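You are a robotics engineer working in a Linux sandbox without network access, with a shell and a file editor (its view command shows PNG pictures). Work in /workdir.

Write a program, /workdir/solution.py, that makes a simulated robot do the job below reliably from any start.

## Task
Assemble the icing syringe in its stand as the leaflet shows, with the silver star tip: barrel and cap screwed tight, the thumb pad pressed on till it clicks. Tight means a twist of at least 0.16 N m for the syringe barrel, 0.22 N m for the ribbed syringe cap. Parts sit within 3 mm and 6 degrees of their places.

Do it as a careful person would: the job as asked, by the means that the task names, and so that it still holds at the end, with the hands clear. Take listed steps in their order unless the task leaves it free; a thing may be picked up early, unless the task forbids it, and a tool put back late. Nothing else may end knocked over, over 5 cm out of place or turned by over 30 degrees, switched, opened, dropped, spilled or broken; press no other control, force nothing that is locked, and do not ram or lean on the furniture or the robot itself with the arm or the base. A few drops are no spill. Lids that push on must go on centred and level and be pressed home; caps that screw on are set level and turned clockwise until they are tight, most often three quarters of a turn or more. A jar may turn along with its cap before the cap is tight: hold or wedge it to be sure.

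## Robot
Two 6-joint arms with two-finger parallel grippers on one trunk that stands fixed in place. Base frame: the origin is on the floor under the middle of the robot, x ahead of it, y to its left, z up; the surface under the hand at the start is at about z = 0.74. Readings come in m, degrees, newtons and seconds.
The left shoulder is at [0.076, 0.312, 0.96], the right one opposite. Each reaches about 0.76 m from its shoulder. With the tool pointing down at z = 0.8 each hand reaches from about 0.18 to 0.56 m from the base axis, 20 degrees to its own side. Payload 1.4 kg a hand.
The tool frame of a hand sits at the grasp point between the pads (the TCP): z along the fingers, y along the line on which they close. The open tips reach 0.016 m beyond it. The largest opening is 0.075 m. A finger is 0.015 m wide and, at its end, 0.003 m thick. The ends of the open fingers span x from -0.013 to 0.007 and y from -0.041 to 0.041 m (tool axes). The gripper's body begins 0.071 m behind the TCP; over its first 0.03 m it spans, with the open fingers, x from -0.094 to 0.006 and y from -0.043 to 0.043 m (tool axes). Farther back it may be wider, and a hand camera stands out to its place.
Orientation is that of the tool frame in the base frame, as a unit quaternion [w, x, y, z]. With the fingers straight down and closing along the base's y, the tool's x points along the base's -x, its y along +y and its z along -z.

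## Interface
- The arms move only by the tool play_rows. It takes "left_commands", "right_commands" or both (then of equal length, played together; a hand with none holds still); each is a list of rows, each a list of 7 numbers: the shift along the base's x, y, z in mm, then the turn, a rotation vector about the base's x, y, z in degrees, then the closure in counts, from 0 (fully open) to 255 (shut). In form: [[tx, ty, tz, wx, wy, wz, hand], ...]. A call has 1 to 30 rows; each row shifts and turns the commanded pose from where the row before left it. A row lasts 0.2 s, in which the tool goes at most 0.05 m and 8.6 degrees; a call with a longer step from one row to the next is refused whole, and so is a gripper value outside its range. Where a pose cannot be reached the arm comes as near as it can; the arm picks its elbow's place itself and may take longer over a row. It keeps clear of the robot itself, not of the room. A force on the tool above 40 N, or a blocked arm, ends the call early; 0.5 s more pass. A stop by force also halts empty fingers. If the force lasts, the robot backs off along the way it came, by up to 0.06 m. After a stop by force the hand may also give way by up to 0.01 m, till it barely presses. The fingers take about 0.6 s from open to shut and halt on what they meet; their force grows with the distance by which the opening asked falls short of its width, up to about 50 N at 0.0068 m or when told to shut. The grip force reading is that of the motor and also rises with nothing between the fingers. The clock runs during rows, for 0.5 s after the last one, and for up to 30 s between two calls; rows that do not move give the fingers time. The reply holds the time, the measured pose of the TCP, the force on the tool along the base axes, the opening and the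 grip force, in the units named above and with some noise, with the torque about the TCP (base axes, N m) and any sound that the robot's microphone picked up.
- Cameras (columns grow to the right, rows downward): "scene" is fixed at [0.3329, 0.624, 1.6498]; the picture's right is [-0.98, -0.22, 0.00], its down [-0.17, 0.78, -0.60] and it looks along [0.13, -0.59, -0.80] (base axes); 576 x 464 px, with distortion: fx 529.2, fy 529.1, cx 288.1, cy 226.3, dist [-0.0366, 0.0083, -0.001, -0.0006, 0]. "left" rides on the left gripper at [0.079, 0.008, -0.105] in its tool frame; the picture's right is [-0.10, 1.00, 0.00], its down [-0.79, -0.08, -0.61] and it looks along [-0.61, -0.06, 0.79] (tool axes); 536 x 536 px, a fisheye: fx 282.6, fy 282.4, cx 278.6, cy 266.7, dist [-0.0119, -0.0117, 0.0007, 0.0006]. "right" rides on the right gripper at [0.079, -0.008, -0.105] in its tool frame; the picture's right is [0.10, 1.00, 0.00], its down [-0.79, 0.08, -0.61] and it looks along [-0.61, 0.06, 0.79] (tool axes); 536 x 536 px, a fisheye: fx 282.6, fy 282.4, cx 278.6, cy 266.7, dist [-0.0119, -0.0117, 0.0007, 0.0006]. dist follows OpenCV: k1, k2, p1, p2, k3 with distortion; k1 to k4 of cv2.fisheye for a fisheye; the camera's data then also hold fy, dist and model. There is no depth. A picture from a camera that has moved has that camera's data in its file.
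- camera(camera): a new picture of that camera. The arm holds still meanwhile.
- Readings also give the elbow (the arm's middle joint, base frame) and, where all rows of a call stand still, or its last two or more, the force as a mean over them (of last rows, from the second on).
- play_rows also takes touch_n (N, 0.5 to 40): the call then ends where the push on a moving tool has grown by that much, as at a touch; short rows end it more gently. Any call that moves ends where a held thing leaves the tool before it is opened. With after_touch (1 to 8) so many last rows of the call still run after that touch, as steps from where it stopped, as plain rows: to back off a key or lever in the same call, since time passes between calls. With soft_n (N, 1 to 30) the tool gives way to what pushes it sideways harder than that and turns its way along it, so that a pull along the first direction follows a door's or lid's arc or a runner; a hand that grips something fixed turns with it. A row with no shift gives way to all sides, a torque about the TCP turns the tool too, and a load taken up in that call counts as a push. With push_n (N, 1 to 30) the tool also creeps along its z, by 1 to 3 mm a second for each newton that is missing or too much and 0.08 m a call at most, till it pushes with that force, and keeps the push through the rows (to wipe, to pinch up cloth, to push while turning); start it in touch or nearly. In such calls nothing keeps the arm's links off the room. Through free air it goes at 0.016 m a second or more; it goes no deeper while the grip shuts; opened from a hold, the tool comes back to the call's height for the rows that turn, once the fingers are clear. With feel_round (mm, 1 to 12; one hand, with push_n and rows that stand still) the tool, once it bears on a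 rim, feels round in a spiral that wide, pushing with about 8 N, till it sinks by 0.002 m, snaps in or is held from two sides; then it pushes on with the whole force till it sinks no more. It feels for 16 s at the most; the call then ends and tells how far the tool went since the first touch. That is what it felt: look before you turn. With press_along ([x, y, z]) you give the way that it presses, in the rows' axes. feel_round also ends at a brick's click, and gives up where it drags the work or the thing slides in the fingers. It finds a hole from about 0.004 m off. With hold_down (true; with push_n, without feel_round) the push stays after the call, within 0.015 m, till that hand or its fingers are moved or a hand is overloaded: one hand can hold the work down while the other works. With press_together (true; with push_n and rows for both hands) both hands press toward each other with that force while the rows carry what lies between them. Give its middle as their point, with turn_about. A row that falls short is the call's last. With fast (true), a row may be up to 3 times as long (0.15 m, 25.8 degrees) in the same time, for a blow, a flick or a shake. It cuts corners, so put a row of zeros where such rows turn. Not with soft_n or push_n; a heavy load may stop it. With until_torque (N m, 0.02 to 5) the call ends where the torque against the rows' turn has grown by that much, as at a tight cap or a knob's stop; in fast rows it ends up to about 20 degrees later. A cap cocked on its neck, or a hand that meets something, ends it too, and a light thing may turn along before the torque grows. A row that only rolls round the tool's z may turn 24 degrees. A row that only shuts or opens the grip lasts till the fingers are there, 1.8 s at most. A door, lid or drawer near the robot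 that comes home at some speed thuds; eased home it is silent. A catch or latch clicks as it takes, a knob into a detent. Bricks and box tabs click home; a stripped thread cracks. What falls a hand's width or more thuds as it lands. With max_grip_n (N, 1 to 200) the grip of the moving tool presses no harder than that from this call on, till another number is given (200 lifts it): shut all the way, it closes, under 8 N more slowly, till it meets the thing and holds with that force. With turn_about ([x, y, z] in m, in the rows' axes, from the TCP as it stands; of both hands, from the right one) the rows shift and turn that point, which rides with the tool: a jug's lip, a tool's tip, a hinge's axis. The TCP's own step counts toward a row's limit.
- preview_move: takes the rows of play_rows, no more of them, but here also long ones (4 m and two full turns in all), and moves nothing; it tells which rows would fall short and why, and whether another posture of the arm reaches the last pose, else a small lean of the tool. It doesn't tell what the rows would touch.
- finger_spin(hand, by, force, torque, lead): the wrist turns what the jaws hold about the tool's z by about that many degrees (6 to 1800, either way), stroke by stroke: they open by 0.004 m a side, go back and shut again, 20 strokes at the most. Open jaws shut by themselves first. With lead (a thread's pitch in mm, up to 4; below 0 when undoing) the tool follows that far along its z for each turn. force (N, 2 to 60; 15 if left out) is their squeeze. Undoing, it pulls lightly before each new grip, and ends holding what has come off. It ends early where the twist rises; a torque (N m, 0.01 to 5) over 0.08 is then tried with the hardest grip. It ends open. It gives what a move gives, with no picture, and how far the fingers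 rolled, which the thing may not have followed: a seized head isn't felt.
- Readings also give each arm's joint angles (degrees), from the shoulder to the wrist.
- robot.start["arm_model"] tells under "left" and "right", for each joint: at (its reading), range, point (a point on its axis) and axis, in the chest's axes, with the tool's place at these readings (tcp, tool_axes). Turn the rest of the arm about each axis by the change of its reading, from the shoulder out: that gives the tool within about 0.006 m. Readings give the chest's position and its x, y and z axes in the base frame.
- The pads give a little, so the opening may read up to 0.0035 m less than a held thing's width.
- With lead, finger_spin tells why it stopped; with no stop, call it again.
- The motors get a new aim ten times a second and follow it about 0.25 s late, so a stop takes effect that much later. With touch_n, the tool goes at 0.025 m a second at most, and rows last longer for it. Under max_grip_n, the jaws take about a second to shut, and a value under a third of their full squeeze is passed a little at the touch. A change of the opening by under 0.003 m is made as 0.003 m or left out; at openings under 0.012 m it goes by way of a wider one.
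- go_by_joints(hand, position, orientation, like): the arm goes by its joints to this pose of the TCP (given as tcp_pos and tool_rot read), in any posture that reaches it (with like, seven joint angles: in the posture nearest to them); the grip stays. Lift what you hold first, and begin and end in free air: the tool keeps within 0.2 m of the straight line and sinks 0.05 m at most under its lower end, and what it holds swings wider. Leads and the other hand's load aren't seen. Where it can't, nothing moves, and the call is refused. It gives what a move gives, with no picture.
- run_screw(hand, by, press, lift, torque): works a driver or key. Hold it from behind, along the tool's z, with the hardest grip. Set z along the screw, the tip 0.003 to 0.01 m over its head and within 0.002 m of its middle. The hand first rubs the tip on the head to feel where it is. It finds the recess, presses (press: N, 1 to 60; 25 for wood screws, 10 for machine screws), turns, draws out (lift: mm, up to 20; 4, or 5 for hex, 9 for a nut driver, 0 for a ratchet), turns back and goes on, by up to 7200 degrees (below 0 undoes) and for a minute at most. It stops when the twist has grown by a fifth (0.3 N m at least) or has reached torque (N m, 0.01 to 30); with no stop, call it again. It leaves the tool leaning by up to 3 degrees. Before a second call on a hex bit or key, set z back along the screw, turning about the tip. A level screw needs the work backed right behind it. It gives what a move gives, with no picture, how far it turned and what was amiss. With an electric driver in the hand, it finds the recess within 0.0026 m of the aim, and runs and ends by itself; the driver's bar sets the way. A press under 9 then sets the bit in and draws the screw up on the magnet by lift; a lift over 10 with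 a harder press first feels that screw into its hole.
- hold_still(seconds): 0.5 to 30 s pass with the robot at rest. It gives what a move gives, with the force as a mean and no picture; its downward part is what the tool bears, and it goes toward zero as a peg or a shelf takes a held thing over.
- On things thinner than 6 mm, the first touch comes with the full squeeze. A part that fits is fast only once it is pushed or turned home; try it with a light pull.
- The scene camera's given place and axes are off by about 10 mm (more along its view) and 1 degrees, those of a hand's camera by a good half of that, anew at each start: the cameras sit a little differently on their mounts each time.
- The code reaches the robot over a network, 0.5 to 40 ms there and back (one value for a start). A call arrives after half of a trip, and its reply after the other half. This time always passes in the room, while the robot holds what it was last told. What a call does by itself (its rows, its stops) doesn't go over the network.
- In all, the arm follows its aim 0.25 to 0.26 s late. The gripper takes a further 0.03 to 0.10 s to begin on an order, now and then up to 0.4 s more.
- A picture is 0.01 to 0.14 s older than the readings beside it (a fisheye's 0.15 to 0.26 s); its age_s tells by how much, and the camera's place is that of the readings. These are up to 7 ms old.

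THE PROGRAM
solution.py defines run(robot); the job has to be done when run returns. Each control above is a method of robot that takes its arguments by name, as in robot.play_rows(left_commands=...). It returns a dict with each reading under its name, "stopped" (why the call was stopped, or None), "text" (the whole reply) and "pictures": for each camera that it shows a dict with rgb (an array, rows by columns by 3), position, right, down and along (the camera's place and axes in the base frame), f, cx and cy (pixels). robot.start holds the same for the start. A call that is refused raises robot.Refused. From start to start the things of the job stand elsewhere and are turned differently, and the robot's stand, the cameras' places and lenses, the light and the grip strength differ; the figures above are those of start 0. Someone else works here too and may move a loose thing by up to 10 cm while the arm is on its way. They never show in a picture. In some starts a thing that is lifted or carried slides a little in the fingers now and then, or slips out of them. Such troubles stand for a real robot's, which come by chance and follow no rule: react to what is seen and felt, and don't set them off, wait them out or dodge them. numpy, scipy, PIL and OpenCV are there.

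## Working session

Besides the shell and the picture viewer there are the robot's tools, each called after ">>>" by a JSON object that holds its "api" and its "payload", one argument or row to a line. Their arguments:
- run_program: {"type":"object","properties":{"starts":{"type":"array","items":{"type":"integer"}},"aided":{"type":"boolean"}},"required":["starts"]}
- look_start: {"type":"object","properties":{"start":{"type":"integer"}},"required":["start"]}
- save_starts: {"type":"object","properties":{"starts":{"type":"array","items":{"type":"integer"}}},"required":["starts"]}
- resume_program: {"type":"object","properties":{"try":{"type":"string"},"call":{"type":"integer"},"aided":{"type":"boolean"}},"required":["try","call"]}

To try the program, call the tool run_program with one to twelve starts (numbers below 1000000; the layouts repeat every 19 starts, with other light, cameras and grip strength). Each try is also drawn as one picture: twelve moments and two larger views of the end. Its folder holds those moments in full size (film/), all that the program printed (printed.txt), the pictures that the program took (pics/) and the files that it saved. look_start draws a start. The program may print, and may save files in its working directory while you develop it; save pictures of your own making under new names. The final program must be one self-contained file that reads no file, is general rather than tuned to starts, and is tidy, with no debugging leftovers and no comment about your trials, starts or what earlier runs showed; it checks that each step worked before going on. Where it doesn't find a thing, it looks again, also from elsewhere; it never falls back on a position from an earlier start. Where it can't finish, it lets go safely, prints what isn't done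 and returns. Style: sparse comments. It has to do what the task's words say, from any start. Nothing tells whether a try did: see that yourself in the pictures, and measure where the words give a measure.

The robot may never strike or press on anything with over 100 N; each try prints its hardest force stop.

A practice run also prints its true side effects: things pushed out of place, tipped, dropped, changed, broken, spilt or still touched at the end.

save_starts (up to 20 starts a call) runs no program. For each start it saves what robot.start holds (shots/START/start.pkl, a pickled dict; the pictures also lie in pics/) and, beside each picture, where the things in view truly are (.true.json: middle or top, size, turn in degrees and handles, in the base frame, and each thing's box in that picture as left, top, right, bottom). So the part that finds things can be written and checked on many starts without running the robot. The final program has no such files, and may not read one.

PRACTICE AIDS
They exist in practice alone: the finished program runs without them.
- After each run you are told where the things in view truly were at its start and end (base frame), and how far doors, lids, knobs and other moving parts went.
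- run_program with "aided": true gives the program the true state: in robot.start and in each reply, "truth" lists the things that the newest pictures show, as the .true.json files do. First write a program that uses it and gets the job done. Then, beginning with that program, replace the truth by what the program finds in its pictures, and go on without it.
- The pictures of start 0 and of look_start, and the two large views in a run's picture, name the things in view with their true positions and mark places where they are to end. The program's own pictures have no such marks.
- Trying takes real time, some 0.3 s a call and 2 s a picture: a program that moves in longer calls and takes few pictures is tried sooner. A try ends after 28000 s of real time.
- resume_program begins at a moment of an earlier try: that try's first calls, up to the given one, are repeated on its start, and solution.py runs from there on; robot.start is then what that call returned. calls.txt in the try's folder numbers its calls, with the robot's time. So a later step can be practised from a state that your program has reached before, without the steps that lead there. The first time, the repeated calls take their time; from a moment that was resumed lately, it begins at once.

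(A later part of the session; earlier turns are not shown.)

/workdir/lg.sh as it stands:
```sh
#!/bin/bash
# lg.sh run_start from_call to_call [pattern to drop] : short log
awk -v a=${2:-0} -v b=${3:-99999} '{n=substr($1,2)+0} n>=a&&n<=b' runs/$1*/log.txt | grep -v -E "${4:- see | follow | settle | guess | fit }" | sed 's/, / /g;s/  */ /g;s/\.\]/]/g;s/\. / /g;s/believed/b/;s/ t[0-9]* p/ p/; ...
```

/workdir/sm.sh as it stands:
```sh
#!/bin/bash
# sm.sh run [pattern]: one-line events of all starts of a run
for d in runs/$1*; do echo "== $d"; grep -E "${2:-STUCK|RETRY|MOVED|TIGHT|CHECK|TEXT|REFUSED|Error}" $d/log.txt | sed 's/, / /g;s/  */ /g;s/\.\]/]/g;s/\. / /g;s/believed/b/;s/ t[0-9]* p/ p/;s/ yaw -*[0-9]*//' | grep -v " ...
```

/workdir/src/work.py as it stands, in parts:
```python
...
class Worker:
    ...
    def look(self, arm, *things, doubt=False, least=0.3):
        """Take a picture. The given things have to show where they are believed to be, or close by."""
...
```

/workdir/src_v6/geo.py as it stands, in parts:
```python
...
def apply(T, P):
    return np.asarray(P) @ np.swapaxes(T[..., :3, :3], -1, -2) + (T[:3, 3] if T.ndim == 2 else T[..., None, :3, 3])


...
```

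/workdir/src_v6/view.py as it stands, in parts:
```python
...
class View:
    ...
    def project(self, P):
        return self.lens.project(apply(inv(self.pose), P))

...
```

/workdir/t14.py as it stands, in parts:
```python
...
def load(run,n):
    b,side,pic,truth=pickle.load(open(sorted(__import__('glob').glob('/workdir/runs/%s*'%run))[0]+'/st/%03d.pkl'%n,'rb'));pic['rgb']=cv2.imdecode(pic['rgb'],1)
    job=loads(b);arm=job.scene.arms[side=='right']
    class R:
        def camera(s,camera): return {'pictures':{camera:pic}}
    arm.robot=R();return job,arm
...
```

>>> {"api": "run_program", "payload": {
  "starts": [50,51,52,53,54,55,56,57,58,69],
  "aided": true
}}

```text
start 50: the program ran to its end; ended at 971 s after 552 calls; force stops 0; side effects: none; picture: runs/050_start50/film.png
truly, at the start (base frame, m): syringe stand middle [0.504, -0.154, 0.782], turned 101.0 degrees; six-sided syringe nose middle [0.557, -0.043, 0.765], turned -77.0 degrees; collared star tip middle [0.619, 0.094, 0.749], turned 89.0 degrees; chilled buttercream roll middle [0.543, 0.235, 0.781], turned 118.0 degrees; syringe plunger middle [0.637, -0.417, 0.751], turned 97.0 degrees; winged finger grip middle [0.522, -0.303, 0.754], turned -30.0 degrees; syringe barrel middle [0.469, 0.21, 0.772], turned -97.0 degrees; ribbed syringe cap middle [0.522, -0.4, 0.758], turned -90.0 degrees; thumb pad middle [0.435, -0.405, 0.75], turned 54.0 degrees; collared plain tip middle [0.522, 0.137, 0.781], turned -90.0 degrees
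truly, at the end (base frame, m): syringe stand middle [0.271, -0.05, 0.772], turned 135.0 degrees; six-sided syringe nose middle [0.271, -0.05, 0.811], turned -106.0 degrees; collared star tip middle [0.271, -0.05, 0.808], turned 99.0 degrees; chilled buttercream roll middle [0.272, -0.05, 0.866], turned 72.0 degrees; syringe plunger middle [0.271, -0.049, 0.939], turned -41.0 degrees; winged finger grip middle [0.271, -0.05, 0.913], turned -1.0 degrees; syringe barrel middle [0.271, -0.05, 0.872], turned -54.0 degrees; ribbed syringe cap middle [0.271, -0.05, 0.926], turned -26.0 degrees; thumb pad middle [0.271, -0.049, 0.983], turned 158.0 degrees; collared plain tip middle [0.522, 0.137, 0.78], turned -90.0 degrees
ALL IN PLACE

start 51: the program ran to its end; ended at 926 s after 518 calls; force stops 0; side effects: none; picture: runs/050_start51/film.png
truly, at the start (base frame, m): syringe stand middle [0.502, 0.077, 0.782], turned 85.0 degrees; six-sided syringe nose middle [0.591, 0.27, 0.765], turned -168.0 degrees; collared star tip middle [0.619, 0.198, 0.749], turned -128.0 degrees; chilled buttercream roll middle [0.466, 0.479, 0.781], turned -60.0 degrees; syringe plunger middle [0.379, 0.275, 0.751], turned 79.0 degrees; winged finger grip middle [0.45, -0.058, 0.754], turned -86.0 degrees; syringe barrel middle [0.55, 0.456, 0.772], turned 139.0 degrees; ribbed syringe cap middle [0.534, -0.236, 0.758], turned -22.0 degrees; thumb pad middle [0.545, -0.314, 0.751], turned -28.0 degrees; collared plain tip middle [0.522, 0.337, 0.781], turned -90.0 degrees; syringe parts board middle [0.522, 0.1, 0.763], turned -90.0 degrees
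truly, at the end (base frame, m): syringe stand middle [0.274, -0.041, 0.772], turned 44.0 degrees; six-sided syringe nose middle [0.274, -0.041, 0.811], turned 103.0 degrees; collared star tip middle [0.274, -0.041, 0.808], turned -106.0 degrees; chilled buttercream roll middle [0.274, -0.041, 0.866], turned -151.0 degrees; syringe plunger middle [0.274, -0.041, 0.939], turned -152.0 degrees; winged finger grip middle [0.274, -0.041, 0.913], turned 165.0 degrees; syringe barrel middle [0.274, -0.041, 0.872], turned 123.0 degrees; ribbed syringe cap middle [0.274, -0.041, 0.926], turned 31.0 degrees; thumb pad middle [0.274, -0.041, 0.983], turned 76.0 degrees; collared plain tip middle [0.522, 0.337, 0.78], turned -90.0 degrees
ALL IN PLACE

start 52: the program ran to its end; ended at 1013 s after 598 calls; force stops 0; side effects: none; picture: runs/050_start52/film.png
truly, at the start (base frame, m): syringe stand middle [0.533, 0.01, 0.782], turned -1.0 degrees; six-sided syringe nose middle [0.438, 0.228, 0.761], turned 60.0 degrees; collared star tip middle [0.482, 0.143, 0.776], turned -132.0 degrees; chilled buttercream roll middle [0.63, 0.347, 0.756], turned 91.0 degrees; syringe plunger middle [0.499, -0.12, 0.792], turned 22.0 degrees; winged finger grip middle [0.522, -0.203, 0.754], turned -30.0 degrees; syringe barrel middle [0.487, 0.379, 0.772], turned -46.0 degrees; ribbed syringe cap middle [0.514, -0.322, 0.758], turned 139.0 degrees; thumb pad middle [0.563, -0.396, 0.76], turned 170.0 degrees; collared plain tip middle [0.522, 0.237, 0.781], turned -90.0 degrees
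truly, at the end (base frame, m): syringe stand middle [0.284, -0.035, 0.772], turned -46.0 degrees; six-sided syringe nose middle [0.284, -0.035, 0.811], turned 73.0 degrees; collared star tip middle [0.285, -0.035, 0.808], turned 173.0 degrees; chilled buttercream roll middle [0.283, -0.034, 0.866], turned -122.0 degrees; syringe plunger middle [0.285, -0.034, 0.939], turned 51.0 degrees; winged finger grip middle [0.285, -0.035, 0.913], turned -31.0 degrees; syringe barrel middle [0.284, -0.035, 0.872], turned 136.0 degrees; ribbed syringe cap middle [0.284, -0.035, 0.926], turned -1.0 degrees; thumb pad middle [0.285, -0.034, 0.983], turned -84.0 degrees; collared plain tip middle [0.522, 0.237, 0.78], turned -90.0 degrees
ALL IN PLACE

start 53: the program ran to its end; ended at 424 s after 211 calls; force stops 0; side effects: none; picture: runs/050_start53/film.png
truly, at the start (base frame, m): syringe stand middle [0.522, 0.05, 0.782], turned -90.0 degrees; six-sided syringe nose middle [0.442, 0.283, 0.762], turned 87.0 degrees; collared star tip middle [0.406, 0.335, 0.749], turned 82.0 degrees; chilled buttercream roll middle [0.507, 0.498, 0.756], turned 179.0 degrees; syringe plunger middle [0.582, -0.053, 0.792], turned -46.0 degrees; winged finger grip middle [0.463, -0.224, 0.754], turned -30.0 degrees; syringe barrel middle [0.588, 0.361, 0.772], turned -133.0 degrees; ribbed syringe cap middle [0.581, -0.257, 0.758], turned -142.0 degrees; thumb pad middle [0.584, -0.362, 0.751], turned 75.0 degrees; collared plain tip middle [0.522, 0.287, 0.781], turned -90.0 degrees; syringe parts board middle [0.522, 0.05, 0.763], turned -90.0 degrees
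truly, at the end (base frame, m): syringe stand middle [0.276, -0.038, 0.772], turned -135.0 degrees; six-sided syringe nose middle [0.442, 0.283, 0.762], turned 87.0 degrees; collared star tip middle [0.406, 0.335, 0.749], turned 82.0 degrees; chilled buttercream roll middle [0.507, 0.498, 0.756], turned 179.0 degrees; syringe plunger middle [0.582, -0.053, 0.792], turned -46.0 degrees; winged finger grip middle [0.463, -0.224, 0.754], turned -30.0 degrees; syringe barrel middle [0.587, 0.358, 0.772], turned -125.0 degrees; ribbed syringe cap middle [0.581, -0.257, 0.758], turned -142.0 degrees; thumb pad middle [0.584, -0.362, 0.751], turned 75.0 degrees; collared plain tip middle [0.522, 0.287, 0.781], turned -90.0 degrees
NOT DONE nose there is no way to take the nose
OFF: nose[166. 321. -49.] tip[130. 373. -59.]

start 54: the program ran to its end; ended at 914 s after 553 calls; force stops 0; side effects: none; picture: runs/050_start54/film.png
truly, at the start (base frame, m): syringe stand middle [0.608, -0.046, 0.78], turned -80.0 degrees; six-sided syringe nose middle [0.462, 0.115, 0.765], turned -138.0 degrees; collared star tip middle [0.599, 0.048, 0.766], turned -5.0 degrees; chilled buttercream roll middle [0.46, 0.241, 0.781], turned -129.0 degrees; syringe plunger middle [0.58, 0.144, 0.792], turned -56.0 degrees; winged finger grip middle [0.479, -0.241, 0.754], turned -144.0 degrees; syringe barrel middle [0.581, 0.325, 0.772], turned 5.0 degrees; ribbed syringe cap middle [0.556, -0.353, 0.758], turned -17.0 degrees; thumb pad middle [0.44, -0.339, 0.751], turned -118.0 degrees; collared plain tip middle [0.522, 0.187, 0.781], turned -90.0 degrees
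truly, at the end (base frame, m): syringe stand middle [0.286, -0.04, 0.772], turned -30.0 degrees; six-sided syringe nose middle [0.287, -0.04, 0.811], turned 29.0 degrees; collared star tip middle [0.286, -0.039, 0.808], turned -52.0 degrees; chilled buttercream roll middle [0.287, -0.039, 0.866], turned -143.0 degrees; syringe plunger middle [0.287, -0.04, 0.939], turned -99.0 degrees; winged finger grip middle [0.287, -0.04, 0.913], turned 120.0 degrees; syringe barrel middle [0.287, -0.04, 0.872], turned 81.0 degrees; ribbed syringe cap middle [0.287, -0.04, 0.926], turned 5.0 degrees; thumb pad middle [0.287, -0.04, 0.983], turned 17.0 degrees; collared plain tip middle [0.522, 0.187, 0.78], turned -90.0 degrees
ALL IN PLACE

start 55: the program ran to its end; ended at 907 s after 532 calls; force stops 0; side effects: none; picture: runs/050_start55/film.png
truly, at the start (base frame, m): syringe stand middle [0.559, 0.056, 0.78], turned -47.0 degrees; six-sided syringe nose middle [0.408, 0.12, 0.765], turned -11.0 degrees; collared star tip middle [0.392, 0.271, 0.766], turned -6.0 degrees; chilled buttercream roll middle [0.588, 0.312, 0.756], turned -90.0 degrees; syringe plunger middle [0.502, -0.193, 0.792], turned -31.0 degrees; winged finger grip middle [0.403, -0.227, 0.754], turned 103.0 degrees; syringe barrel middle [0.461, 0.378, 0.768], turned 129.0 degrees; ribbed syringe cap middle [0.539, -0.26, 0.758], turned 160.0 degrees; thumb pad middle [0.499, -0.42, 0.76], turned 73.0 degrees; collared plain tip middle [0.472, 0.187, 0.781], turned -90.0 degrees; syringe parts board middle [0.472, -0.05, 0.763], turned -90.0 degrees
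truly, at the end (base frame, m): syringe stand middle [0.272, -0.031, 0.772], turned -92.0 degrees; six-sided syringe nose middle [0.272, -0.031, 0.811], turned 87.0 degrees; collared star tip middle [0.272, -0.031, 0.808], turned -38.0 degrees; chilled buttercream roll middle [0.272, -0.03, 0.866], turned -67.0 degrees; syringe plunger middle [0.273, -0.03, 0.939], turned -4.0 degrees; winged finger grip middle [0.272, -0.031, 0.913], turned 13.0 degrees; syringe barrel middle [0.272, -0.031, 0.872], turned 36.0 degrees; ribbed syringe cap middle [0.272, -0.031, 0.926], turned -148.0 degrees; thumb pad middle [0.273, -0.03, 0.983], turned -168.0 degrees; collared plain tip middle [0.472, 0.187, 0.78], turned -90.0 degrees
ALL IN PLACE

start 56: the program crashed; ended at 1141 s after 624 calls; force stops 0; side effects: syringe pad on the floor; picture: runs/050_start56/film.png
truly, at the start (base frame, m): syringe stand middle [0.522, -0.1, 0.782], turned -90.0 degrees; six-sided syringe nose middle [0.587, 0.155, 0.765], turned -6.0 degrees; collared star tip middle [0.44, 0.271, 0.766], turned 25.0 degrees; chilled buttercream roll middle [0.542, 0.275, 0.781], turned 146.0 degrees; syringe plunger middle [0.554, -0.208, 0.792], turned -110.0 degrees; winged finger grip middle [0.487, -0.259, 0.754], turned -81.0 degrees; syringe barrel middle [0.507, 0.199, 0.772], turned -169.0 degrees; ribbed syringe cap middle [0.486, -0.373, 0.758], turned -112.0 degrees; thumb pad middle [0.59, -0.478, 0.76], turned -127.0 degrees; syringe parts board middle [0.522, -0.1, 0.763], turned -90.0 degrees; collared plain tip middle [0.522, 0.137, 0.781], turned -90.0 degrees
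truly, at the end (base frame, m): syringe stand middle [0.268, -0.044, 0.772], turned -45.0 degrees; six-sided syringe nose middle [0.268, -0.044, 0.811], turned -46.0 degrees; collared star tip middle [0.268, -0.044, 0.808], turned -35.0 degrees; chilled buttercream roll middle [0.269, -0.044, 0.866], turned 87.0 degrees; syringe plunger middle [0.269, -0.044, 0.939], turned -79.0 degrees; winged finger grip middle [0.269, -0.044, 0.913], turned 135.0 degrees; syringe barrel middle [0.268, -0.044, 0.872], turned 111.0 degrees; ribbed syringe cap middle [0.268, -0.044, 0.926], turned -61.0 degrees; thumb pad middle [0.095, -0.352, 0.01], turned 57.0 degrees; collared plain tip middle [0.522, 0.137, 0.78], turned -90.0 degrees
Traceback (most recent call last):
  File "solution.py", line 14, in run
    checkpoint(w,n);w.do(n);note('DONE',n,tru(w.scene,n))
                    ~~~~^^^
  File "/workdir/src/job.py", line 365, in do
    self.survey()
    ~~~~~~~~~~~^^
  File "/workdir/src/work.py", line 94, in survey
    self.scene.locate(views)
    ~~~~~~~~~~~~~~~~~^^^^^^^
  File "/workdir/src/scene.py", line 137, in locate
    accept(thing, *max(found, fresh, key=lambda f: f[0]))
    ~~~~~~^^^^^^^^^^^^^^^^^^^^^^^^^^^^^^^^^^^^^^^^^^^^^^^
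  File "/workdir/src/scene.py", line 121, in accept
    note('found', thing.name, merit, None if T is None else T[:3, 3], tru(self, thing.name, room=T))
                                                                      ~~~^^^^^^^^^^^^^^^^^^^^^^^^^^
  File "/workdir/src/devlog.py", line 41, in tru
    if t: out+=' %s true %s yaw %d tilt %d, believed %s'%(n,np.round((np.array(t['centre'])-o)*1000),t['yaw']-Dev.truth['stand']['yaw'],t['tilt'],np.round((S[n].centre-S['stand'].centre+[0,0,.032])*1000,1).tolist())
                                                                                                                                                            ^^^^^^^^^^^
  File "/workdir/src/belief.py", line 60, in centre
    return apply(self.pose, self.middle)
                 ^^^^^^^^^
  File "/workdir/src/belief.py", line 55, in pose
    T = nudged(self.base, self.belief.x[self.slot]) @ pose(p=-self.middle)
        ~~~~~~^^^^^^^^^^^^^^^^^^^^^^^^^^^^^^^^^^^^^
  File "/workdir/src/geo.py", line 67, in nudged
    return pose(rot(d[3:]) @ T[:3, :3], T[:3, 3] + d[:3])
                             ~^^^^^^^^
TypeError: 'NoneType' object is not subscriptable

start 57: the program ran to its end; ended at 991 s after 569 calls; force stops 0; side effects: none; picture: runs/050_start57/film.png
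truly, at the start (base frame, m): syringe stand middle [0.522, 0.05, 0.782], turned -90.0 degrees; six-sided syringe nose middle [0.465, 0.177, 0.765], turned 93.0 degrees; collared star tip middle [0.477, 0.259, 0.776], turned -77.0 degrees; chilled buttercream roll middle [0.458, 0.329, 0.781], turned 102.0 degrees; syringe plunger middle [0.573, -0.052, 0.792], turned 80.0 degrees; winged finger grip middle [0.579, -0.148, 0.754], turned -88.0 degrees; syringe barrel middle [0.555, 0.341, 0.772], turned 132.0 degrees; ribbed syringe cap middle [0.494, -0.171, 0.758], turned -167.0 degrees; thumb pad middle [0.632, -0.308, 0.75], turned 34.0 degrees; collared plain tip middle [0.522, 0.287, 0.781], turned -90.0 degrees; syringe parts board middle [0.522, 0.05, 0.763], turned -90.0 degrees
truly, at the end (base frame, m): syringe stand middle [0.272, -0.033, 0.772], turned -121.0 degrees; six-sided syringe nose middle [0.272, -0.033, 0.811], turned -122.0 degrees; collared star tip middle [0.272, -0.033, 0.808], turned -123.0 degrees; chilled buttercream roll middle [0.273, -0.033, 0.866], turned 57.0 degrees; syringe plunger middle [0.272, -0.033, 0.939], turned 100.0 degrees; winged finger grip middle [0.272, -0.034, 0.913], turned -91.0 degrees; syringe barrel middle [0.272, -0.033, 0.872], turned 112.0 degrees; ribbed syringe cap middle [0.272, -0.033, 0.926], turned -144.0 degrees; thumb pad middle [0.272, -0.033, 0.983], turned 159.0 degrees; collared plain tip middle [0.522, 0.287, 0.78], turned -90.0 degrees
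ALL IN PLACE

start 58: the program ran to its end; ended at 938 s after 535 calls; force stops 0; side effects: none; picture: runs/050_start58/film.png
truly, at the start (base frame, m): syringe stand middle [0.507, 0.015, 0.782], turned -179.0 degrees; six-sided syringe nose middle [0.573, 0.199, 0.765], turned 12.0 degrees; collared star tip middle [0.477, 0.221, 0.776], turned 9.0 degrees; chilled buttercream roll middle [0.562, 0.369, 0.781], turned -111.0 degrees; syringe plunger middle [0.515, -0.355, 0.792], turned 176.0 degrees; winged finger grip middle [0.559, -0.204, 0.754], turned -79.0 degrees; syringe barrel middle [0.46, 0.32, 0.772], turned 109.0 degrees; ribbed syringe cap middle [0.522, -0.3, 0.758], turned -90.0 degrees; thumb pad middle [0.59, -0.324, 0.76], turned -45.0 degrees; collared plain tip middle [0.522, 0.237, 0.781], turned -90.0 degrees
truly, at the end (base frame, m): syringe stand middle [0.28, -0.037, 0.772], turned 135.0 degrees; six-sided syringe nose middle [0.28, -0.037, 0.811], turned -46.0 degrees; collared star tip middle [0.28, -0.037, 0.808], turned -25.0 degrees; chilled buttercream roll middle [0.281, -0.038, 0.866], turned -171.0 degrees; syringe plunger middle [0.28, -0.036, 0.939], turned -136.0 degrees; winged finger grip middle [0.281, -0.037, 0.913], turned 136.0 degrees; syringe barrel middle [0.28, -0.037, 0.872], turned 128.0 degrees; ribbed syringe cap middle [0.28, -0.037, 0.926], turned -37.0 degrees; thumb pad middle [0.28, -0.036, 0.983], turned 61.0 degrees; collared plain tip middle [0.522, 0.237, 0.78], turned -90.0 degrees
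ALL IN PLACE

start 69: the program ran to its end; ended at 987 s after 562 calls; force stops 0; side effects: none; picture: runs/050_start69/film.png
truly, at the start (base frame, m): syringe stand middle [0.504, -0.154, 0.782], turned 101.0 degrees; six-sided syringe nose middle [0.557, -0.043, 0.765], turned -77.0 degrees; collared star tip middle [0.619, 0.094, 0.749], turned 89.0 degrees; chilled buttercream roll middle [0.543, 0.235, 0.781], turned 118.0 degrees; syringe plunger middle [0.637, -0.417, 0.751], turned 97.0 degrees; winged finger grip middle [0.522, -0.303, 0.754], turned -30.0 degrees; syringe barrel middle [0.469, 0.21, 0.772], turned -97.0 degrees; ribbed syringe cap middle [0.522, -0.4, 0.758], turned -90.0 degrees; thumb pad middle [0.435, -0.405, 0.75], turned 54.0 degrees; collared plain tip middle [0.522, 0.137, 0.781], turned -90.0 degrees
truly, at the end (base frame, m): syringe stand middle [0.27, -0.05, 0.772], turned 136.0 degrees; six-sided syringe nose middle [0.27, -0.05, 0.811], turned -106.0 degrees; collared star tip middle [0.27, -0.05, 0.808], turned 80.0 degrees; chilled buttercream roll middle [0.271, -0.05, 0.866], turned 46.0 degrees; syringe plunger middle [0.27, -0.05, 0.939], turned -40.0 degrees; winged finger grip middle [0.27, -0.05, 0.913], turned -1.0 degrees; syringe barrel middle [0.27, -0.05, 0.872], turned -69.0 degrees; ribbed syringe cap middle [0.27, -0.05, 0.926], turned -69.0 degrees; thumb pad middle [0.27, -0.05, 0.983], turned 175.0 degrees; collared plain tip middle [0.522, 0.137, 0.78], turned -90.0 degrees
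ALL IN PLACE
```

```bash
cd /workdir; sort -k3 -n /tmp/mem.txt | grep Mem | tail -1; N=6 ./sm.sh 050 "STUCK|RETRY|MOVED|TEXT.*(left|fell|thud|stop|block|force)|wriggled" 140; grep "found nose\|^.* nose [0-9]" runs/050_start53/log.txt | head -8 | cut -c1-200
```

```text
Mem:            3984        3592         132          13         502         391
== runs/050_start50
c552 t971 p117  ALL IN PLACE
== runs/050_start51
c518 t926 p111  ALL IN PLACE
== runs/050_start52
c186 p48 RETRY barrel [-2.3 -16.6 19.3 | -3.0 0.3 0.0]
c188 p49 STUCK the barrel does not go in
c598 t1013 p124  ALL IN PLACE
== runs/050_start53
c58 p19 STUCK there is no way to take the nose
c85 p27 STUCK there is no way to take the nose
c115 p37 STUCK there is no way to take the nose
c145 p47 STUCK there is no way to take the nose
c171 p55 STUCK there is no way to take the nose
c201 p65 STUCK there is no way to take the nose
c211 t424 p65  OFF: nose[166. 321. -49.] tip[130. 373. -59.]
== runs/050_start54
c553 t914 p105  ALL IN PLACE
== runs/050_start55
c532 t907 p106  ALL IN PLACE
== runs/050_start56
c119 p34 wriggled [-1.2 1.0 -2.4 | 0.5 0.2 -0.5] tip true [-1 1 88] tilt 2 b [-1.1 0.8 87.7]
c320 p74 STUCK the grip is not where it was
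c510 p111 TEXT play_rows stopped in row 13 (right hand): the held thing left the tool; the commanded pose is now the measured one heard: thu
c511 p111 STUCK the right arm was stopped on its way
c575 p132 wriggled [2.6 -2.7 -2.2 | -0.5 0.2 -0.7] pad true [ 4 -7 252] tilt 120 b [2.7 -2.4 242.8]
c579 p133 TEXT play_rows None heard: thud
c624 t1141 p145  pad 53 [] [] []
  File "/workdir/src/job.py", line 365, in do
    self.survey()
    ~~~~~~~~~~~^^
  File "/workdir/src/work.py", line 94, in survey
    self.scene.locate(views)
== runs/050_start57
c466 p97 STUCK the pad is not where it was
c569 t991 p124  ALL IN PLACE
== runs/050_start58
c535 t938 p113  ALL IN PLACE
== runs/050_start69
c562 t987 p117  ALL IN PLACE
c22 t52 p11  nose 0 [[0.43, 0.29], [0.58, -0.36]] [1.06 1.01 0.99 0.46] [0.86 0.85 0.79]
c22 t52 p11  found nose 0.8809 [0.4404 0.2875 0.7698] err [0, 3, -6] tilt 171 true 21
c85 t163 p27  found nose 0.8035 [0.4399 0.2858 0.7684] err [0, 3, -8] tilt 171 true 21
c115 t227 p37  found nose 0.8639 [0.4398 0.2856 0.7697] err [-1, 3, -7] tilt 174 true 21
c145 t291 p47  found nose 0.8129 [0.439  0.2867 0.7687] err [-1, 2, -8] tilt 171 true 21
c171 t343 p55  found nose 0.7888 [0.4395 0.2853 0.7683] err [0, 3, -8] tilt 170 true 21
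c201 t407 p65  found nose 0.8558 [0.4395 0.2855 0.769 ] err [-1, 3, -7] tilt 172 true 21
```

```bash
cd /workdir && c=$(grep "checkpoint pad" runs/050_start56/log.txt | cut -d' ' -f1 | tr -d c); N=45 W=170 ./lg.sh 050_start56 $c 999 " follow | settle | guess | fit "
```

```text
c486 p104 see r tab0.77/113 boa0.95/346 blo0.78/67 lea0.44/85 sta0.67/211 nos0.19/97 bar0.47/56 rol0.73/17 plu0.27/115 gri0.61/128 cap0.73/143 pad0.57/32
c486 p104 watch stand 0.8955 211.4
c486 p104 CHECK cap 0.8482 118.3 0 [0.4 -0.0 -3.1 | -0.8 2.7 -0.0] cap true [ 0 0 186] tilt 0 b [0.8 -0.1 182.9]
c486 p104 DONE cap cap true [ 0 0 186] tilt 0 b [0.0 -0.2 186.0]
c486 p104 === checkpoint pad
c486 p104 pick pad right 1.782 beta 36 [-0.0057 0.0015 0.027 ]
c489 p105 see r tab0.85/30 boa0.97/55 lea0.54/76 pad0.71/124
c489 p105 watch pad 0.714 124.1
c491 p106 see r tab0.68/35 boa0.99/48 lea0.32/100 pad0.78/164
c491 p106 watch pad 0.7779 164.6
c493 p107 see r tab0.53/44 boa0.99/45 lea0.56/47 pad0.71/180
c493 p107 watch pad 0.7073 180.5
c493 p107 settled [0.5 -0.1 0.7 | 0.1 0.0 0.1]
c494 p107 gap 0.0307 0.032 24.6
c496 p108 see r tab0.70/42 boa0.97/49 lea0.78/62 pad0.61/134
c496 p108 watch pad 0.6098 134.9
c496 p108 in hand [1.1 -0.0 -0.2 | 0.2 0.5 -0.2] gap 0.0307 up 0.03087
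c496 p108 place True 0.8866
c501 p109 see l tab0.87/71 boa0.88/152 lea0.45/254 nos0.14/29 tip0.74/25 bar0.66/411 rol0.61/195 plu0.39/190 gri0.61/154 cap0.44/81 pad0.49/51
c503 p110 see l tab0.83/65 boa0.84/140 lea0.46/242 tip0.52/5 bar0.69/381 rol0.47/172 plu0.41/185 gri0.62/157 cap0.40/75 pad0.47/53
c505 p111 see l tab0.79/59 boa0.85/127 lea0.45/235 bar0.68/354 rol0.41/136 plu0.22/182 gri0.59/162 cap0.31/65 pad0.49/55
c508 p111 on cap [0.3 -0.2 -0.9 | -0.4 -0.0 -0.1] [-0.3 -0.5 3.2] plunger true [ 0 -1 199] tilt 0 b [-0.1 -0.5 199.3]
c509 p111 stem 0.0108 [-0.5 -0.6 -1.0 | -0.4 -0.0 -0.2] plunger true [ 0 -1 199] tilt 0 b [-0.1 -0.5 199.3]
c510 p111 TEXT play_rows stopped in row 13 (right hand): the held thing left the tool; the commanded pose is now the measured one heard: thud / stopped in row 13 (right h
c511 p111 STUCK the right arm was stopped on its way
c524 p112 see l tab0.96/77 boa0.87/78 lea0.48/20
c526 p113 see l tab0.82/90 boa0.63/192 blo0.85/181 lea0.43/187
c528 p114 see l tab0.90/60 boa0.81/342 blo0.93/158 lea0.46/111
c530 p115 see l tab0.94/74 boa0.90/404 blo0.81/100 lea0.35/74 sta0.61/384 nos0.26/102 tip0.74/18 bar0.70/242 rol0.67/105 plu0.37/32 gri0.82/63 cap0.94/25
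c532 p116 see l tab0.83/75 boa0.87/236 blo0.68/97 lea0.55/132 sta0.80/30
c534 p117 see r tab0.85/57 boa0.86/152 lea0.35/157
c536 p118 see r tab0.77/81 boa0.77/263 blo0.82/12 lea0.30/156
c538 p119 see r tab0.78/68 boa0.74/290 blo0.91/176 lea0.51/199
c540 p120 see r tab0.58/73 boa0.84/365 blo0.87/126 lea0.63/90 sta0.64/357 nos0.19/107 tip0.47/11 bar0.75/220 rol0.61/69 plu0.29/21 gri0.50/103 cap0.62/124
c542 p121 see r tab0.89/107 boa0.89/259 blo0.84/9 lea0.46/42 sta0.63/121
c542 p121 found leaflet 0.8619 [ 0.6756 -0.3458 0.7415] 
c542 p121 found stand 0.8125 [ 0.2729 -0.0436 0.7395] err [5 0 -1] tilt 0 true 0
c542 p121 pad 0 [[0.26 -0.29]] [1.12] [0.77]
c542 p121 pad 180 [[0.26 -0.29]] [0.99] [0.76]
c542 p121 pad 53 [[0.26 -0.29]] [1.13 1.13 1.11 1.09] [0.78 0.76 0.74]
c542 p121 rivals [0.77 0.68 0.77]
c542 p121 found pad 0.7756 [ 0.2681 -0.2757 0.7469] err [5 -1 3] tilt 54 true 180
c542 p121 pick pad right 2.176 beta 60 [-0.0113 0 0.0221]
c545 p122 see r tab0.84/25 boa0.78/96 lea0.67/51 pad0.53/99
c545 p122 watch pad 0.672 101.7
```

```bash
cd /workdir && N=40 W=150 ./lg.sh 050_start56 545 585 " follow | settle | see | fit "; cat t22.py | head -20
```

```text
c545 p122 guess pad 0.5332 0.619 102.3 [1.0 1.1 -1.6 | 2.3 -2.0 -0.8]
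c545 p122 guess pad 0.5332 0.619 102.3 [1.0 1.1 -1.6 | 2.3 -2.0 -0.8]
c545 p122 guess pad 0.5332 0.5582 102.2 [0.7 1.4 -1.1 | 2.1 -0.3 0.0]
c545 p122 guess pad 0.5332 0.4776 106.2 [-0.0 0.6 -1.2 | -0.8 1.3 0.1]
c545 p122 guess pad 0.5332 0.1059 98.5 [-0.2 0.2 0.0 | 0.3 -0.6 -0.3]
c545 p122 guess pad 0.5332 0.1132 99.08 [0.6 -0.1 0.0 | 0.3 0.3 0.5]
c545 p122 guess pad 0.5332 0.672 101.7 [1.3 1.5 -2.5 | 1.9 -2.0 -1.1]
c545 p122 guess pad 0.672 0.5429 161.4 [-3.6 -5.5 0.9 | 1.3 0.1 1.5]
c545 p122 guess pad 0.672 0.5483 163.7 [0.4 0.2 -1.5 | 1.7 -0.4 1.1]
c545 p122 watch pad 0.672 101.7
c547 p123 guess pad 0.5808 0.5882 117.8 [0.2 0.1 -0.1 | 0.6 -0.5 -0.4]
c547 p123 guess pad 0.5808 0.6135 117 [0.6 -0.3 -0.1 | -0.1 -0.2 -1.9]
c547 p123 guess pad 0.5808 0.6211 118.1 [-0.1 0.2 0.1 | -0.7 0.3 0.0]
c547 p123 guess pad 0.5808 0.655 118.2 [-1.3 0.2 -0.6 | -0.8 4.3 2.6]
c547 p123 guess pad 0.5808 0.1016 111.3 [-0.1 0.2 0.1 | -0.1 0.0 -0.1]
c547 p123 guess pad 0.5808 0.08829 111.1 [-0.0 -0.2 -0.1 | 0.2 -0.1 0.1]
c547 p123 watch pad 0.5808 117.9
c549 p124 guess pad 0.526 0.5565 128 [0.6 -0.3 0.2 | 0.3 -1.1 -2.6]
c549 p124 guess pad 0.526 0.5663 128.4 [0.3 0.5 0.2 | 0.5 -0.2 -0.5]
c549 p124 guess pad 0.526 0.5565 128 [0.6 -0.3 0.2 | 0.3 -1.1 -2.6]
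c549 p124 guess pad 0.526 0.5628 129.1 [-1.0 1.2 -0.2 | 1.8 1.7 4.3]
c549 p124 guess pad 0.526 0.05628 112 [0.2 0.0 0.2 | 0.2 0.0 0.2]
c549 p124 guess pad 0.526 0.07568 116.1 [-0.1 0.1 -0.1 | -0.1 -0.3 -0.4]
c549 p124 watch pad 0.526 127.7
c549 p124 settled [-1.0 -0.9 -0.1 | -0.6 0.3 0.7]
c550 p124 gap 0.0307 0.032 25.4
c552 p125 guess pad 0.768 0.746 79.12 [-0.0 0.1 -0.1 | -0.1 0.0 -0.1]
c552 p125 guess pad 0.768 0.7887 52.73 [0.2 0.1 -0.4 | 0.3 -0.0 0.1]
c552 p125 guess pad 0.768 0.7545 79.26 [0.0 0.1 -0.4 | -1.6 0.9 -0.1]
c552 p125 guess pad 0.768 0.7153 81.32 [-0.5 -0.6 0.9 | -1.8 1.2 0.0]
c552 p125 guess pad 0.768 0.8061 52.51 [0.3 0.2 -0.1 | -0.0 0.2 0.1]
c552 p125 guess pad 0.768 0.6184 76.61 [0.4 0.8 -2.2 | -3.1 1.9 -0.2]
c552 p125 watch pad 0.768 77.38
c552 p125 in hand [-1.8 0.1 0.2 | 0.1 -0.9 0.2] gap 0.0307 up 0.03056
c552 p125 place True 1.418
c564 p128 on cap [1.4 -0.1 -0.6 | -0.2 -0.3 0.1] [0.9 0.4 2.4] plunger true [ 0 -1 199] tilt 0 b [-0.4 -0.7 199.3]
c565 p128 stem 0.0108 [0.4 -0.6 -0.9 | -0.2 -0.5 -0.1] plunger true [ 0 -1 199] tilt 1 b [-0.4 -0.7 199.3]
c567 p129 guess pad 0.6536 0.6484 79.91 [-0.0 0.3 -0.2 | 0.8 0.2 0.0]
c567 p129 guess pad 0.6536 0.6804 81.78 [-0.1 -0.1 0.2 | 1.9 0.3 -0.0]
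c567 p129 guess pad 0.6536 0.6406 79.18 [0.0 0.2 -0.3 | 1.4 0.2 0.0]
"zoom on a thing with its believed outline"
from t14 import *
run,name,n=sys.argv[1],sys.argv[2],int(sys.argv[3])
job,arm=load(run,n);S=job.scene;t=S[name];v=job.look(arm,t)
s=v.sightings[name];uv=v.project(apply(t.pose,s.points[0]));lo=np.int32(uv.min(0)-25).clip(0);hi=np.int32(uv.max(0)+25)
k=1300/max(hi-lo);im=cv2.resize(v.rgb[lo[1]:hi[1],lo[0]:hi[0],::-1],None,fx=k,fy=k,interpolation=cv2.INTER_CUBIC)
for (u,w),kind in zip(uv,s.points[3]): cv2.circle(im,(int((u-lo[0]+.5)*k),int((w-lo[1]+.5)*k)),2,[(0,255,0),(255,0,0),(0,255,255)][kind],-1)
for o in sys.argv[4:]:
  for u,w in v.project(apply(S[o].pose,v.sightings[o].points[0])): cv2.circle(im,(int((u-lo[0]+.5)*k),int((w-lo[1]+.5)*k)),1,(0,0,0),-1)
cv2.imwrite('v/a.png',cv2.rotate(im,cv2.ROTATE_180))
```

```bash
cd /workdir && cat src/view.py src/shape.py | head -245
```

```text
from shape import *
from lens import *

TONES = np.float32([[1 / 3, 1.22, 0.71], [1 / 3, 0, -1.42], [1 / 3, -1.22, 0.71]])


def sample(image, uv):
    uv = np.float32(uv).reshape(-1, *uv.shape[-2:])
    return cv2.remap(image, uv[..., 0], uv[..., 1], cv2.INTER_LINEAR, borderMode=cv2.BORDER_REPLICATE)


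class View:
    def __init__(self, pic):
        self.lens = Lens(pic)
        self.rgb = pic['rgb']
        self.image = cv2.GaussianBlur(np.float32(pic['rgb']), (0, 0), 0.6)
        self.light = cv2.GaussianBlur(np.float32(pic['rgb'] / 255) ** 2.2, (0, 0), 0.6)
        self.cast = np.zeros(3, np.float32)
        self.cues = {}
        v, u = np.indices(self.image.shape[:2])
        self.free = np.float32(np.hypot(u - self.lens.c[0], v - self.lens.c[1]) < 290)
        self.free[:2] = self.free[-2:] = self.free[:, :2] = self.free[:, -2:] = 0

    def project(self, P):
        return self.lens.project(apply(inv(self.pose), P))

    def cue(self, colour):
        """How well each pixel fits a named colour, from 0 to 1. Odd is whatever is neither board nor table."""
        if not self.cues:
            r, g, b = np.moveaxis(np.log(self.image + 12) - self.cast, 2, 0)
            u, w = r - g, b - g
            self.cues = dict(blue=ramp(w - u, -0.02, 0.12) * ramp(u, 0.1, 0) * ramp(g, 3.7, 4.0),
                             wood=ramp(u - w, 0.2, 0.3) * ramp(u, -0.02, 0.05) * ramp(u, 0.33, 0.23),
                             pink=ramp(u, 0.22, 0.38) * ramp(w, -0.25, -0.1),
                             green=ramp(u, 0.03, -0.05) * ramp(w, -0.18, -0.33),
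                             white=ramp(u - w, 0.33, 0.22) * ramp(u - w, -0.14, -0.04) * ramp(abs(u), 0.2, 0.12)
                             * ramp(g, 4.2, 4.55), odd=1)
            tone = cv2.GaussianBlur(np.dstack([u, w, g]), (0, 0), 0.8)
            for ground, usual in (('blue', [-0.11, 0.1, 4.5]), ('wood', [0.13, -0.26, 5.0])):
                bare = tone[::3, ::3][(self.cues[ground] * self.free)[::3, ::3] > 0.9]
                d = tone - np.float32(np.median(bare, 0) if len(bare) > 100 else usual)
                self.cues['odd'] *= np.maximum.reduce([ramp(np.hypot(d[..., 0], d[..., 1]), 0.04, 0.1),
                                                       ramp(d[..., 2], 0.25, 0.4), ramp(d[..., 2], -0.6, -0.9)])
        return self.cues.get(colour)

    def grain(self):
        """Strength and direction (as a doubled angle) of edges and of dark lines, blurred for a coarse search."""
        if 'grain' not in self.cues:
            log = np.log(self.image + 25)
            gx, gy = (cv2.Sobel(log, -1, *d, scale=0.125) for d in ((1, 0), (0, 1)))
            size = np.sqrt(np.mean(gx * gx + gy * gy, 2))
            field = np.dstack([np.mean(gx * gx - gy * gy, 2), np.mean(2 * gx * gy, 2)])
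            xx, xy, yy = (cv2.Sobel(log[..., 1], -1, *d, scale=0.25) for d in ((2, 0), (1, 1), (0, 2)))
            bend = np.dstack([xx - yy, 2 * xy]) * ramp(xx + yy, 0, 0.02)[..., None]
            self.cues['grain'] = cv2.GaussianBlur(np.dstack([field / (size * (size + 0.04) + 1e-6)[..., None],
                                                             3 * bend / (norm(bend, axis=2, keepdims=True) + 0.04)]), (0, 0), 1.5)
        return self.cues['grain']

    def frame(self, C, contours):
        """Contour points as pixels, with their outward direction and their pixel shift per metre of motion."""
        P, tangent, out = contours[:3]
        probes = P + np.concatenate([np.stack([0 * P, tangent, out]), 0 * P + np.eye(3)[:, None]]) * 1e-4
        uv = self.lens.project(apply(inv(C), probes))
        across = unit(uv[1] - uv[0])[:, ::-1] * [1, -1]
        across *= np.where(np.sum(across * (uv[2] - uv[0]), 1) < 0, -1, 1)[:, None]
        return uv[0], across, np.sum((uv[3:] - uv[0]) * across, -1).T / 1e-4

    def match(self, thing, T, shifts, mask, count=50):
        """For each shift of pose T, how well the thing's outline fits and how much of it is in sight."""
        C = inv(T) @ self.pose
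        points = thing.contours(C[:3, 3])
        points = [v[points[3] != 1 if thing.colour else slice(None)] for v in points]
        points = [v[::len(v) // count + 1] for v in points]
        across = np.float32(self.frame(C, points)[1])
        uv = self.project(apply(T, points[0]) + shifts[:, None])
        turn = np.stack([across[:, 0] ** 2 - across[:, 1] ** 2, 2 * across.prod(1)], 1)
        turn = np.c_[turn * (points[3] < 2)[:, None], turn * (points[3] == 2)[:, None]]
        cue, seen, outline = self.cue(thing.colour or 'odd'), sample(mask, uv), points[3] == 0
        step = sum(sample(cue, uv - k * across) - sample(cue, uv + k * across) for k in (1.5, 4)) / 2
        fit = 2 * np.mean(seen * np.sum(sample(self.grain(), uv) * turn, 2), 1)
        return np.array([fit + seen * step @ outline / (len(outline) if thing.shape.clear else sum(outline) + 1), seen.mean(1)])

    def edges(self, C, contours, reach, cue=None):
        """Look across each contour point for its edge. C is the camera's pose in the points' frame.
        Gives the points, the pixel shift per metre of their motion, the shift found and how sure it is."""
        uv, across, gain = self.frame(C, contours)
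        along, kind = across[:, ::-1] * [1, -1], contours[3]
        h = 0.5 if reach < 7 else 1.0
        s = np.arange(-np.ceil(reach) - 2, np.ceil(reach) + 2.01, h)
        line = uv[:, None] + s[:, None] * across[:, None]
        left, middle, right = (sample(self.image, line + k * along[:, None]) @ TONES for k in (-1.2, 0, 1.2))
        profile = (left + middle + right) / 3
        level = ndimage.uniform_filter1d(profile[..., 0], int(8 / h) + 1, axis=1) + 25
        strength = np.sqrt(np.gradient(profile, h, axis=1) ** 2 @ np.ones(3, np.float32)) / level
        askew = np.sqrt((right - left) ** 2 @ np.ones(3, np.float32)) / 2.4 / level
        if np.any(kind == 2):
            ridge = ndimage.gaussian_filter1d(profile[..., 0], 0.9 / h, axis=1, order=2) / h ** 2 / level
            strength = np.where(kind[:, None] == 2, 2.5 * np.maximum(ridge, 0), strength)
            askew[kind == 2] *= 0.5
        merit = strength / (strength + 0.06) / (1 + (2 * askew / (strength + 0.01)) ** 4)
        if cue is not None:
            c, k = sample(cue, line), int(2 / h)
            inside, outside = np.roll(c, k, 1), np.roll(c, -k, 1)
            merit *= np.where(kind[:, None] == 0, (0.15 + 0.85 * inside) * (1 - 0.7 * outside), 0.6)
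        peak = (strength > np.roll(strength, 1, 1)) & (strength >= np.roll(strength, -1, 1)) & (abs(s) <= reach)
        merit *= peak * (sample(self.free, line) > 0.99)
        i = np.argmax(merit * np.exp(-(s / reach) ** 2), 1)
        n = np.arange(len(uv))
        if reach < 7:
            # The lens blurs light, not pixel values, so the edge is where the light changes fastest.
            light = sum(sample(self.light, line + k * along[:, None]) for k in (-1.2, 0, 1.2))
            strength = np.where(kind[:, None] == 2, strength, norm(np.gradient(light, axis=1), axis=2))
        j = np.argmax(strength * (abs(s - s[i, None]) <= (reach < 7)), 1).clip(1, len(s) - 2)
        a, b, c = (strength[n, j + k] for k in (-1, 0, 1))
        shift = s[j] + h * np.clip(0.5 * (a - c) / np.minimum(a - 2 * b + c, -1e-9), -1, 1)
        return contours[0], gain, shift, merit[n, i]


def normal_equations(rows, shift, weight, reach):
    """Robust least squares of edge shifts: the information matrix and vector."""
    weight = weight / (1 + (shift / (0.4 * reach)) ** 2) / (0.5 * reach) ** 2
    return rows.T @ (rows * weight[:, None]), rows.T @ (weight * shift)
from geo import *


class Shape:
    """A solid of turned and extruded pieces (given in mm): its edges, and a voxel grid for what it hides."""

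    def __init__(self, turned=(), prisms=(), cuts=(), lines=(), step=1.5, voxel=0.5, clear=False):
        self.step, self.voxel, self.clear = step, voxel, clear
        self.creases, self.cones = [], []
        for profile, *at in turned:
            self._turn(np.array(profile, float), np.array([*(at[0] if at else (0, 0)), 0.0]))
        for outline, z0, z1 in prisms:
            self._extrude(np.array(outline, float), z0, z1, 1)
        for outline, z0, z1 in cuts:
            self._extrude(np.array(outline, float), z0, z1, -1)
        for r, z in lines:
            e = self._circle(r)
            self._add(r * e + z * Z, np.cross(Z, e), e, e, 2)
        P, tangent, n1, n2, kind, edge = map(np.concatenate, zip(*self.creases))
        self.cones = np.array(self.cones).reshape(-1, 8) / ([1000] * 5 + [1] * 3)
        self.box = np.array([P.min(0), P.max(0)]) / 1000
        self._fill(turned, prisms, cuts)
        P, e = P / 1000, 0.0015 * voxel
        real = np.where(kind == 1, self.holds(P + e * unit(n1 - n2)) & self.holds(P + e * unit(n2 - n1)),
                        self.holds(P - e * (n1 + n2)))
        self.P, self.tangent, self.n1, self.n2, self.kind, self.edge = (v[real] for v in (P, tangent, n1, n2, kind, edge))
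        self._hollow()

    def _circle(self, r):
        a = np.linspace(0, 2 * np.pi, max(12, int(2 * np.pi * r / self.step)), endpoint=False)
        return np.stack([np.cos(a), np.sin(a), 0 * a], -1)

    def _add(self, P, tangent, n1, n2, kind):
        one = np.ones(len(P), int)
        self.creases.append([P, tangent + 0 * P, n1 + 0 * P, n2 + 0 * P, kind * one, len(self.creases) * one])

    def _turn(self, profile, at):
        d = np.roll(profile, -1, 0) - profile
        normals = unit(d[:, ::-1] * [1, -1])
        for i, (r, z) in enumerate(profile):
            a, b = normals[i - 1], normals[i]
            if r > 0:
                e = self._circle(r)
                self._add(at + r * e + z * Z, np.cross(Z, e), a[0] * e + a[1] * Z, b[0] * e + b[1] * Z,
                          int(a[0] * b[1] < a[1] * b[0]))
            n = int(norm(d[i]) / self.step) if b[0] > 0.2 else 0
            for t in (np.arange(n) + 0.5) / max(n, 1):
                self.cones.append([*at, *(profile[i] + t * d[i]), *b, len(self.creases) - 1])

    def _extrude(self, outline, z0, z1, side):
        d = np.roll(outline, -1, 0) - outline
        normals = side * unit(np.c_[d[:, 1], -d[:, 0], 0 * d[:, 0]])
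        for i, corner in enumerate(outline):
            n = max(1, int(norm(d[i]) / self.step))
            P = np.c_[corner + np.outer((np.arange(n) + 0.5) / n, d[i]), np.zeros(n)]
            self._add(P + z1 * Z, unit([*d[i], 0]), normals[i], Z, 0)
            self._add(P + z0 * Z, unit([*d[i], 0]), normals[i], -side * Z, int(side < 0))
            n = int((z1 - z0) / self.step)
            P = np.r_[corner, 0] + np.outer(z0 + (np.arange(n) + 0.5) / max(n, 1) * (z1 - z0), Z)
            self._add(P, Z, normals[i - 1], normals[i], int(side * np.cross(normals[i - 1], normals[i])[2] < 0))

    def _fill(self, turned, prisms, cuts):
        self.low, high = self.box * 1000 + [[-2 * self.voxel], [2 * self.voxel]]
        x, y, z = (np.arange(a, b, self.voxel) + self.voxel / 2 for a, b in zip(self.low, high))
        grid = np.zeros((len(x), len(y), len(z)), bool)
        for profile, *at in turned:
            cx, cy = at[0] if at else (0, 0)
            r = np.round(np.hypot(x[:, None] - cx, y - cy) * 10).astype(int)
            section = np.zeros((r.max() + 1, 10 * int(z[-1] - z[0] + 2)), np.uint8)
            cv2.fillPoly(section, [np.int32(np.round((np.array(profile)[:, ::-1] - [z[0], 0]) * 10))], 1)
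            grid |= (section[:, np.round((z - z[0]) * 10).astype(int)] > 0)[r]
        for pieces, value in ((prisms, True), (cuts, False)):
            for outline, z0, z1 in pieces:
                plan = np.zeros(grid.shape[:2], np.uint8)
                corners = (np.array(outline)[:, ::-1] - [y[0], x[0]]) / self.voxel
                cv2.fillPoly(plan, [np.int32(np.round(corners * 16))], 1, shift=4)
                grid[(plan > 0)[..., None] & (z > z0) & (z < z1)] = value
        self.grid = grid

    def _hollow(self):
        grid, self.grid = self.grid, ndimage.binary_erosion(self.grid)
        skin = (np.argwhere(grid & ~self.grid) + 0.5) * self.voxel + self.low
        self.skin = np.random.default_rng(0).permutation(skin)[:3000] / 1000

    def holds(self, P):
        i = np.clip(((P * 1000 - self.low) / self.voxel).astype(np.int32), 0, np.array(self.grid.shape) - 1)
        return self.grid[i[..., 0], i[..., 1], i[..., 2]]

    def hides(self, P, eye):
        """Which of the points this solid hides from the eye."""
        d = unit(eye - P) + 1e-12
        a, b = (self.box[:, None] - P) / d
        near = np.maximum(np.minimum(a, b).max(1), 0.002 * self.voxel)
        far = np.minimum(np.maximum(a, b).min(1), norm(eye - P, axis=1))
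        hit = near < far
        t = near[hit, None] + (far - near)[hit, None] * np.linspace(0, 1, 40) ** 1.3
        hit[hit] = self.holds(P[hit, None] + t[..., None] * d[hit, None]).any(1)
        return hit

    def contours(self, eye):
        """The edge points that the eye sees: place, tangent, outward side, kind (0 outline, 1 crease, 2 line), number."""
        to = unit(eye - self.P)
        f1, f2 = np.sum(to * self.n1, 1), np.sum(to * self.n2, 1)
        outline = (self.kind == 0) & (f1 * f2 < 0)
        crease = (np.minimum(f1, f2) > 0) & (np.sum(self.n1 * self.n2, 1) < 0.9)
        keep = outline | crease | ((self.kind == 2) & (abs(f1) > 0.25))
        at, (r, z, nr, nz, number) = self.cones[:, :3], self.cones[:, 3:].T
        e = eye - at
        cos = (r * nr - nz * (e[:, 2] - z)) / (nr * np.maximum(np.hypot(e[:, 0], e[:, 1]), 1e-6))
        found = [(self.P[keep], self.tangent[keep], (self.n1 + self.n2)[keep],
                  np.where(self.kind == 2, 2, ~outline)[keep], self.edge[keep])]
        for side in (-1, 1):
            a = np.arctan2(e[:, 1], e[:, 0]) + side * np.arccos(np.clip(cos, -1, 1))
            out = np.stack([np.cos(a), np.sin(a), 0 * a], -1)
            cone = (at + r[:, None] * out + np.outer(z, Z), np.outer(nr, Z) - nz[:, None] * out,
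                    nr[:, None] * out + np.outer(nz, Z), np.zeros(len(a), int), 1000 + number.astype(int))
            found.append([v[abs(cos) < 1] for v in cone])
        found = [np.concatenate(v) for v in zip(*found)]
        seen = ~self.hides(found[0], eye) & ~self.holds(found[0] + unit(found[2]) * 0.003 * self.voxel)
        return [v[seen | (found[3] == 2)] for v in found]
```

```bash
cd /workdir && cat > t34.py <<'EOF'
"zoomed tiles: t34.py RUN:name:n ..."
from t14 import *
tiles=[]
for a in sys.argv[1:]:
    run,name,n=a.split(':');job,arm=load(run,int(n));S=job.scene;t=S[name]
    v=job.look(arm,t,least=0) if t.known else None
    s=v.sightings[name];uv=v.project(apply(t.pose,s.points[0]));c=(uv.min(0)+uv.max(0))/2;r=max(np.ptp(uv,axis=0))/2+14;k=330/2/r
    im=cv2.warpAffine(v.rgb[...,::-1],np.float32([[k,0,165-k*c[0]],[0,k,165-k*c[1]]]),(330,330),flags=cv2.INTER_CUBIC)
    for (u,w),kind in zip((uv-c)*k+165,s.points[3]): cv2.circle(im,(int(u+.5),int(w+.5)),1,[(0,255,0),(255,0,0),(0,255,255)][kind],-1)
    im=cv2.rotate(im,cv2.ROTATE_180);cv2.putText(im,'%s %.2f'%(n,s.score),(5,20),0,.6,(0,255,255),2);tiles.append(im)
while len(tiles)%3: tiles.append(0*im)
cv2.imwrite('v/a.png',np.vstack([np.hstack(tiles[i:i+3]) for i in range(0,len(tiles),3)]))
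EOF
python t34.py 050_start56:pad:122 050_start56:pad:123 050_start56:pad:124 050_start56:pad:125 050_start56:pad:129 050_start56:pad:130; python - <<'EOF'
import pickle
for n in (121,122,124,125,129):
    t=pickle.load(open('/workdir/runs/050_start56/st/%03d.pkl'%n,'rb'))[3]
    print(n,[{k:v for k,v in x.items() if k in('centre','tilt','yaw','size')} for x in t if 'pad' in x['name']])
EOF
```

```text
121 [{'centre': [0.259, -0.282, 0.75], 'size': [0.032, 0.032, 0.02], 'yaw': -173.0, 'tilt': 180}]
122 [{'centre': [0.259, -0.282, 0.75], 'size': [0.032, 0.032, 0.02], 'yaw': -173.0, 'tilt': 180}]
124 [{'centre': [0.259, -0.282, 0.75], 'size': [0.032, 0.032, 0.02], 'yaw': -173.0, 'tilt': 180}]
125 [{'centre': [0.261, -0.281, 0.781], 'size': [0.032, 0.032, 0.02], 'yaw': -173.0, 'tilt': 180}]
129 [{'centre': [0.269, -0.051, 1.013], 'size': [0.032, 0.032, 0.02], 'yaw': 35.0, 'tilt': 119}]
```

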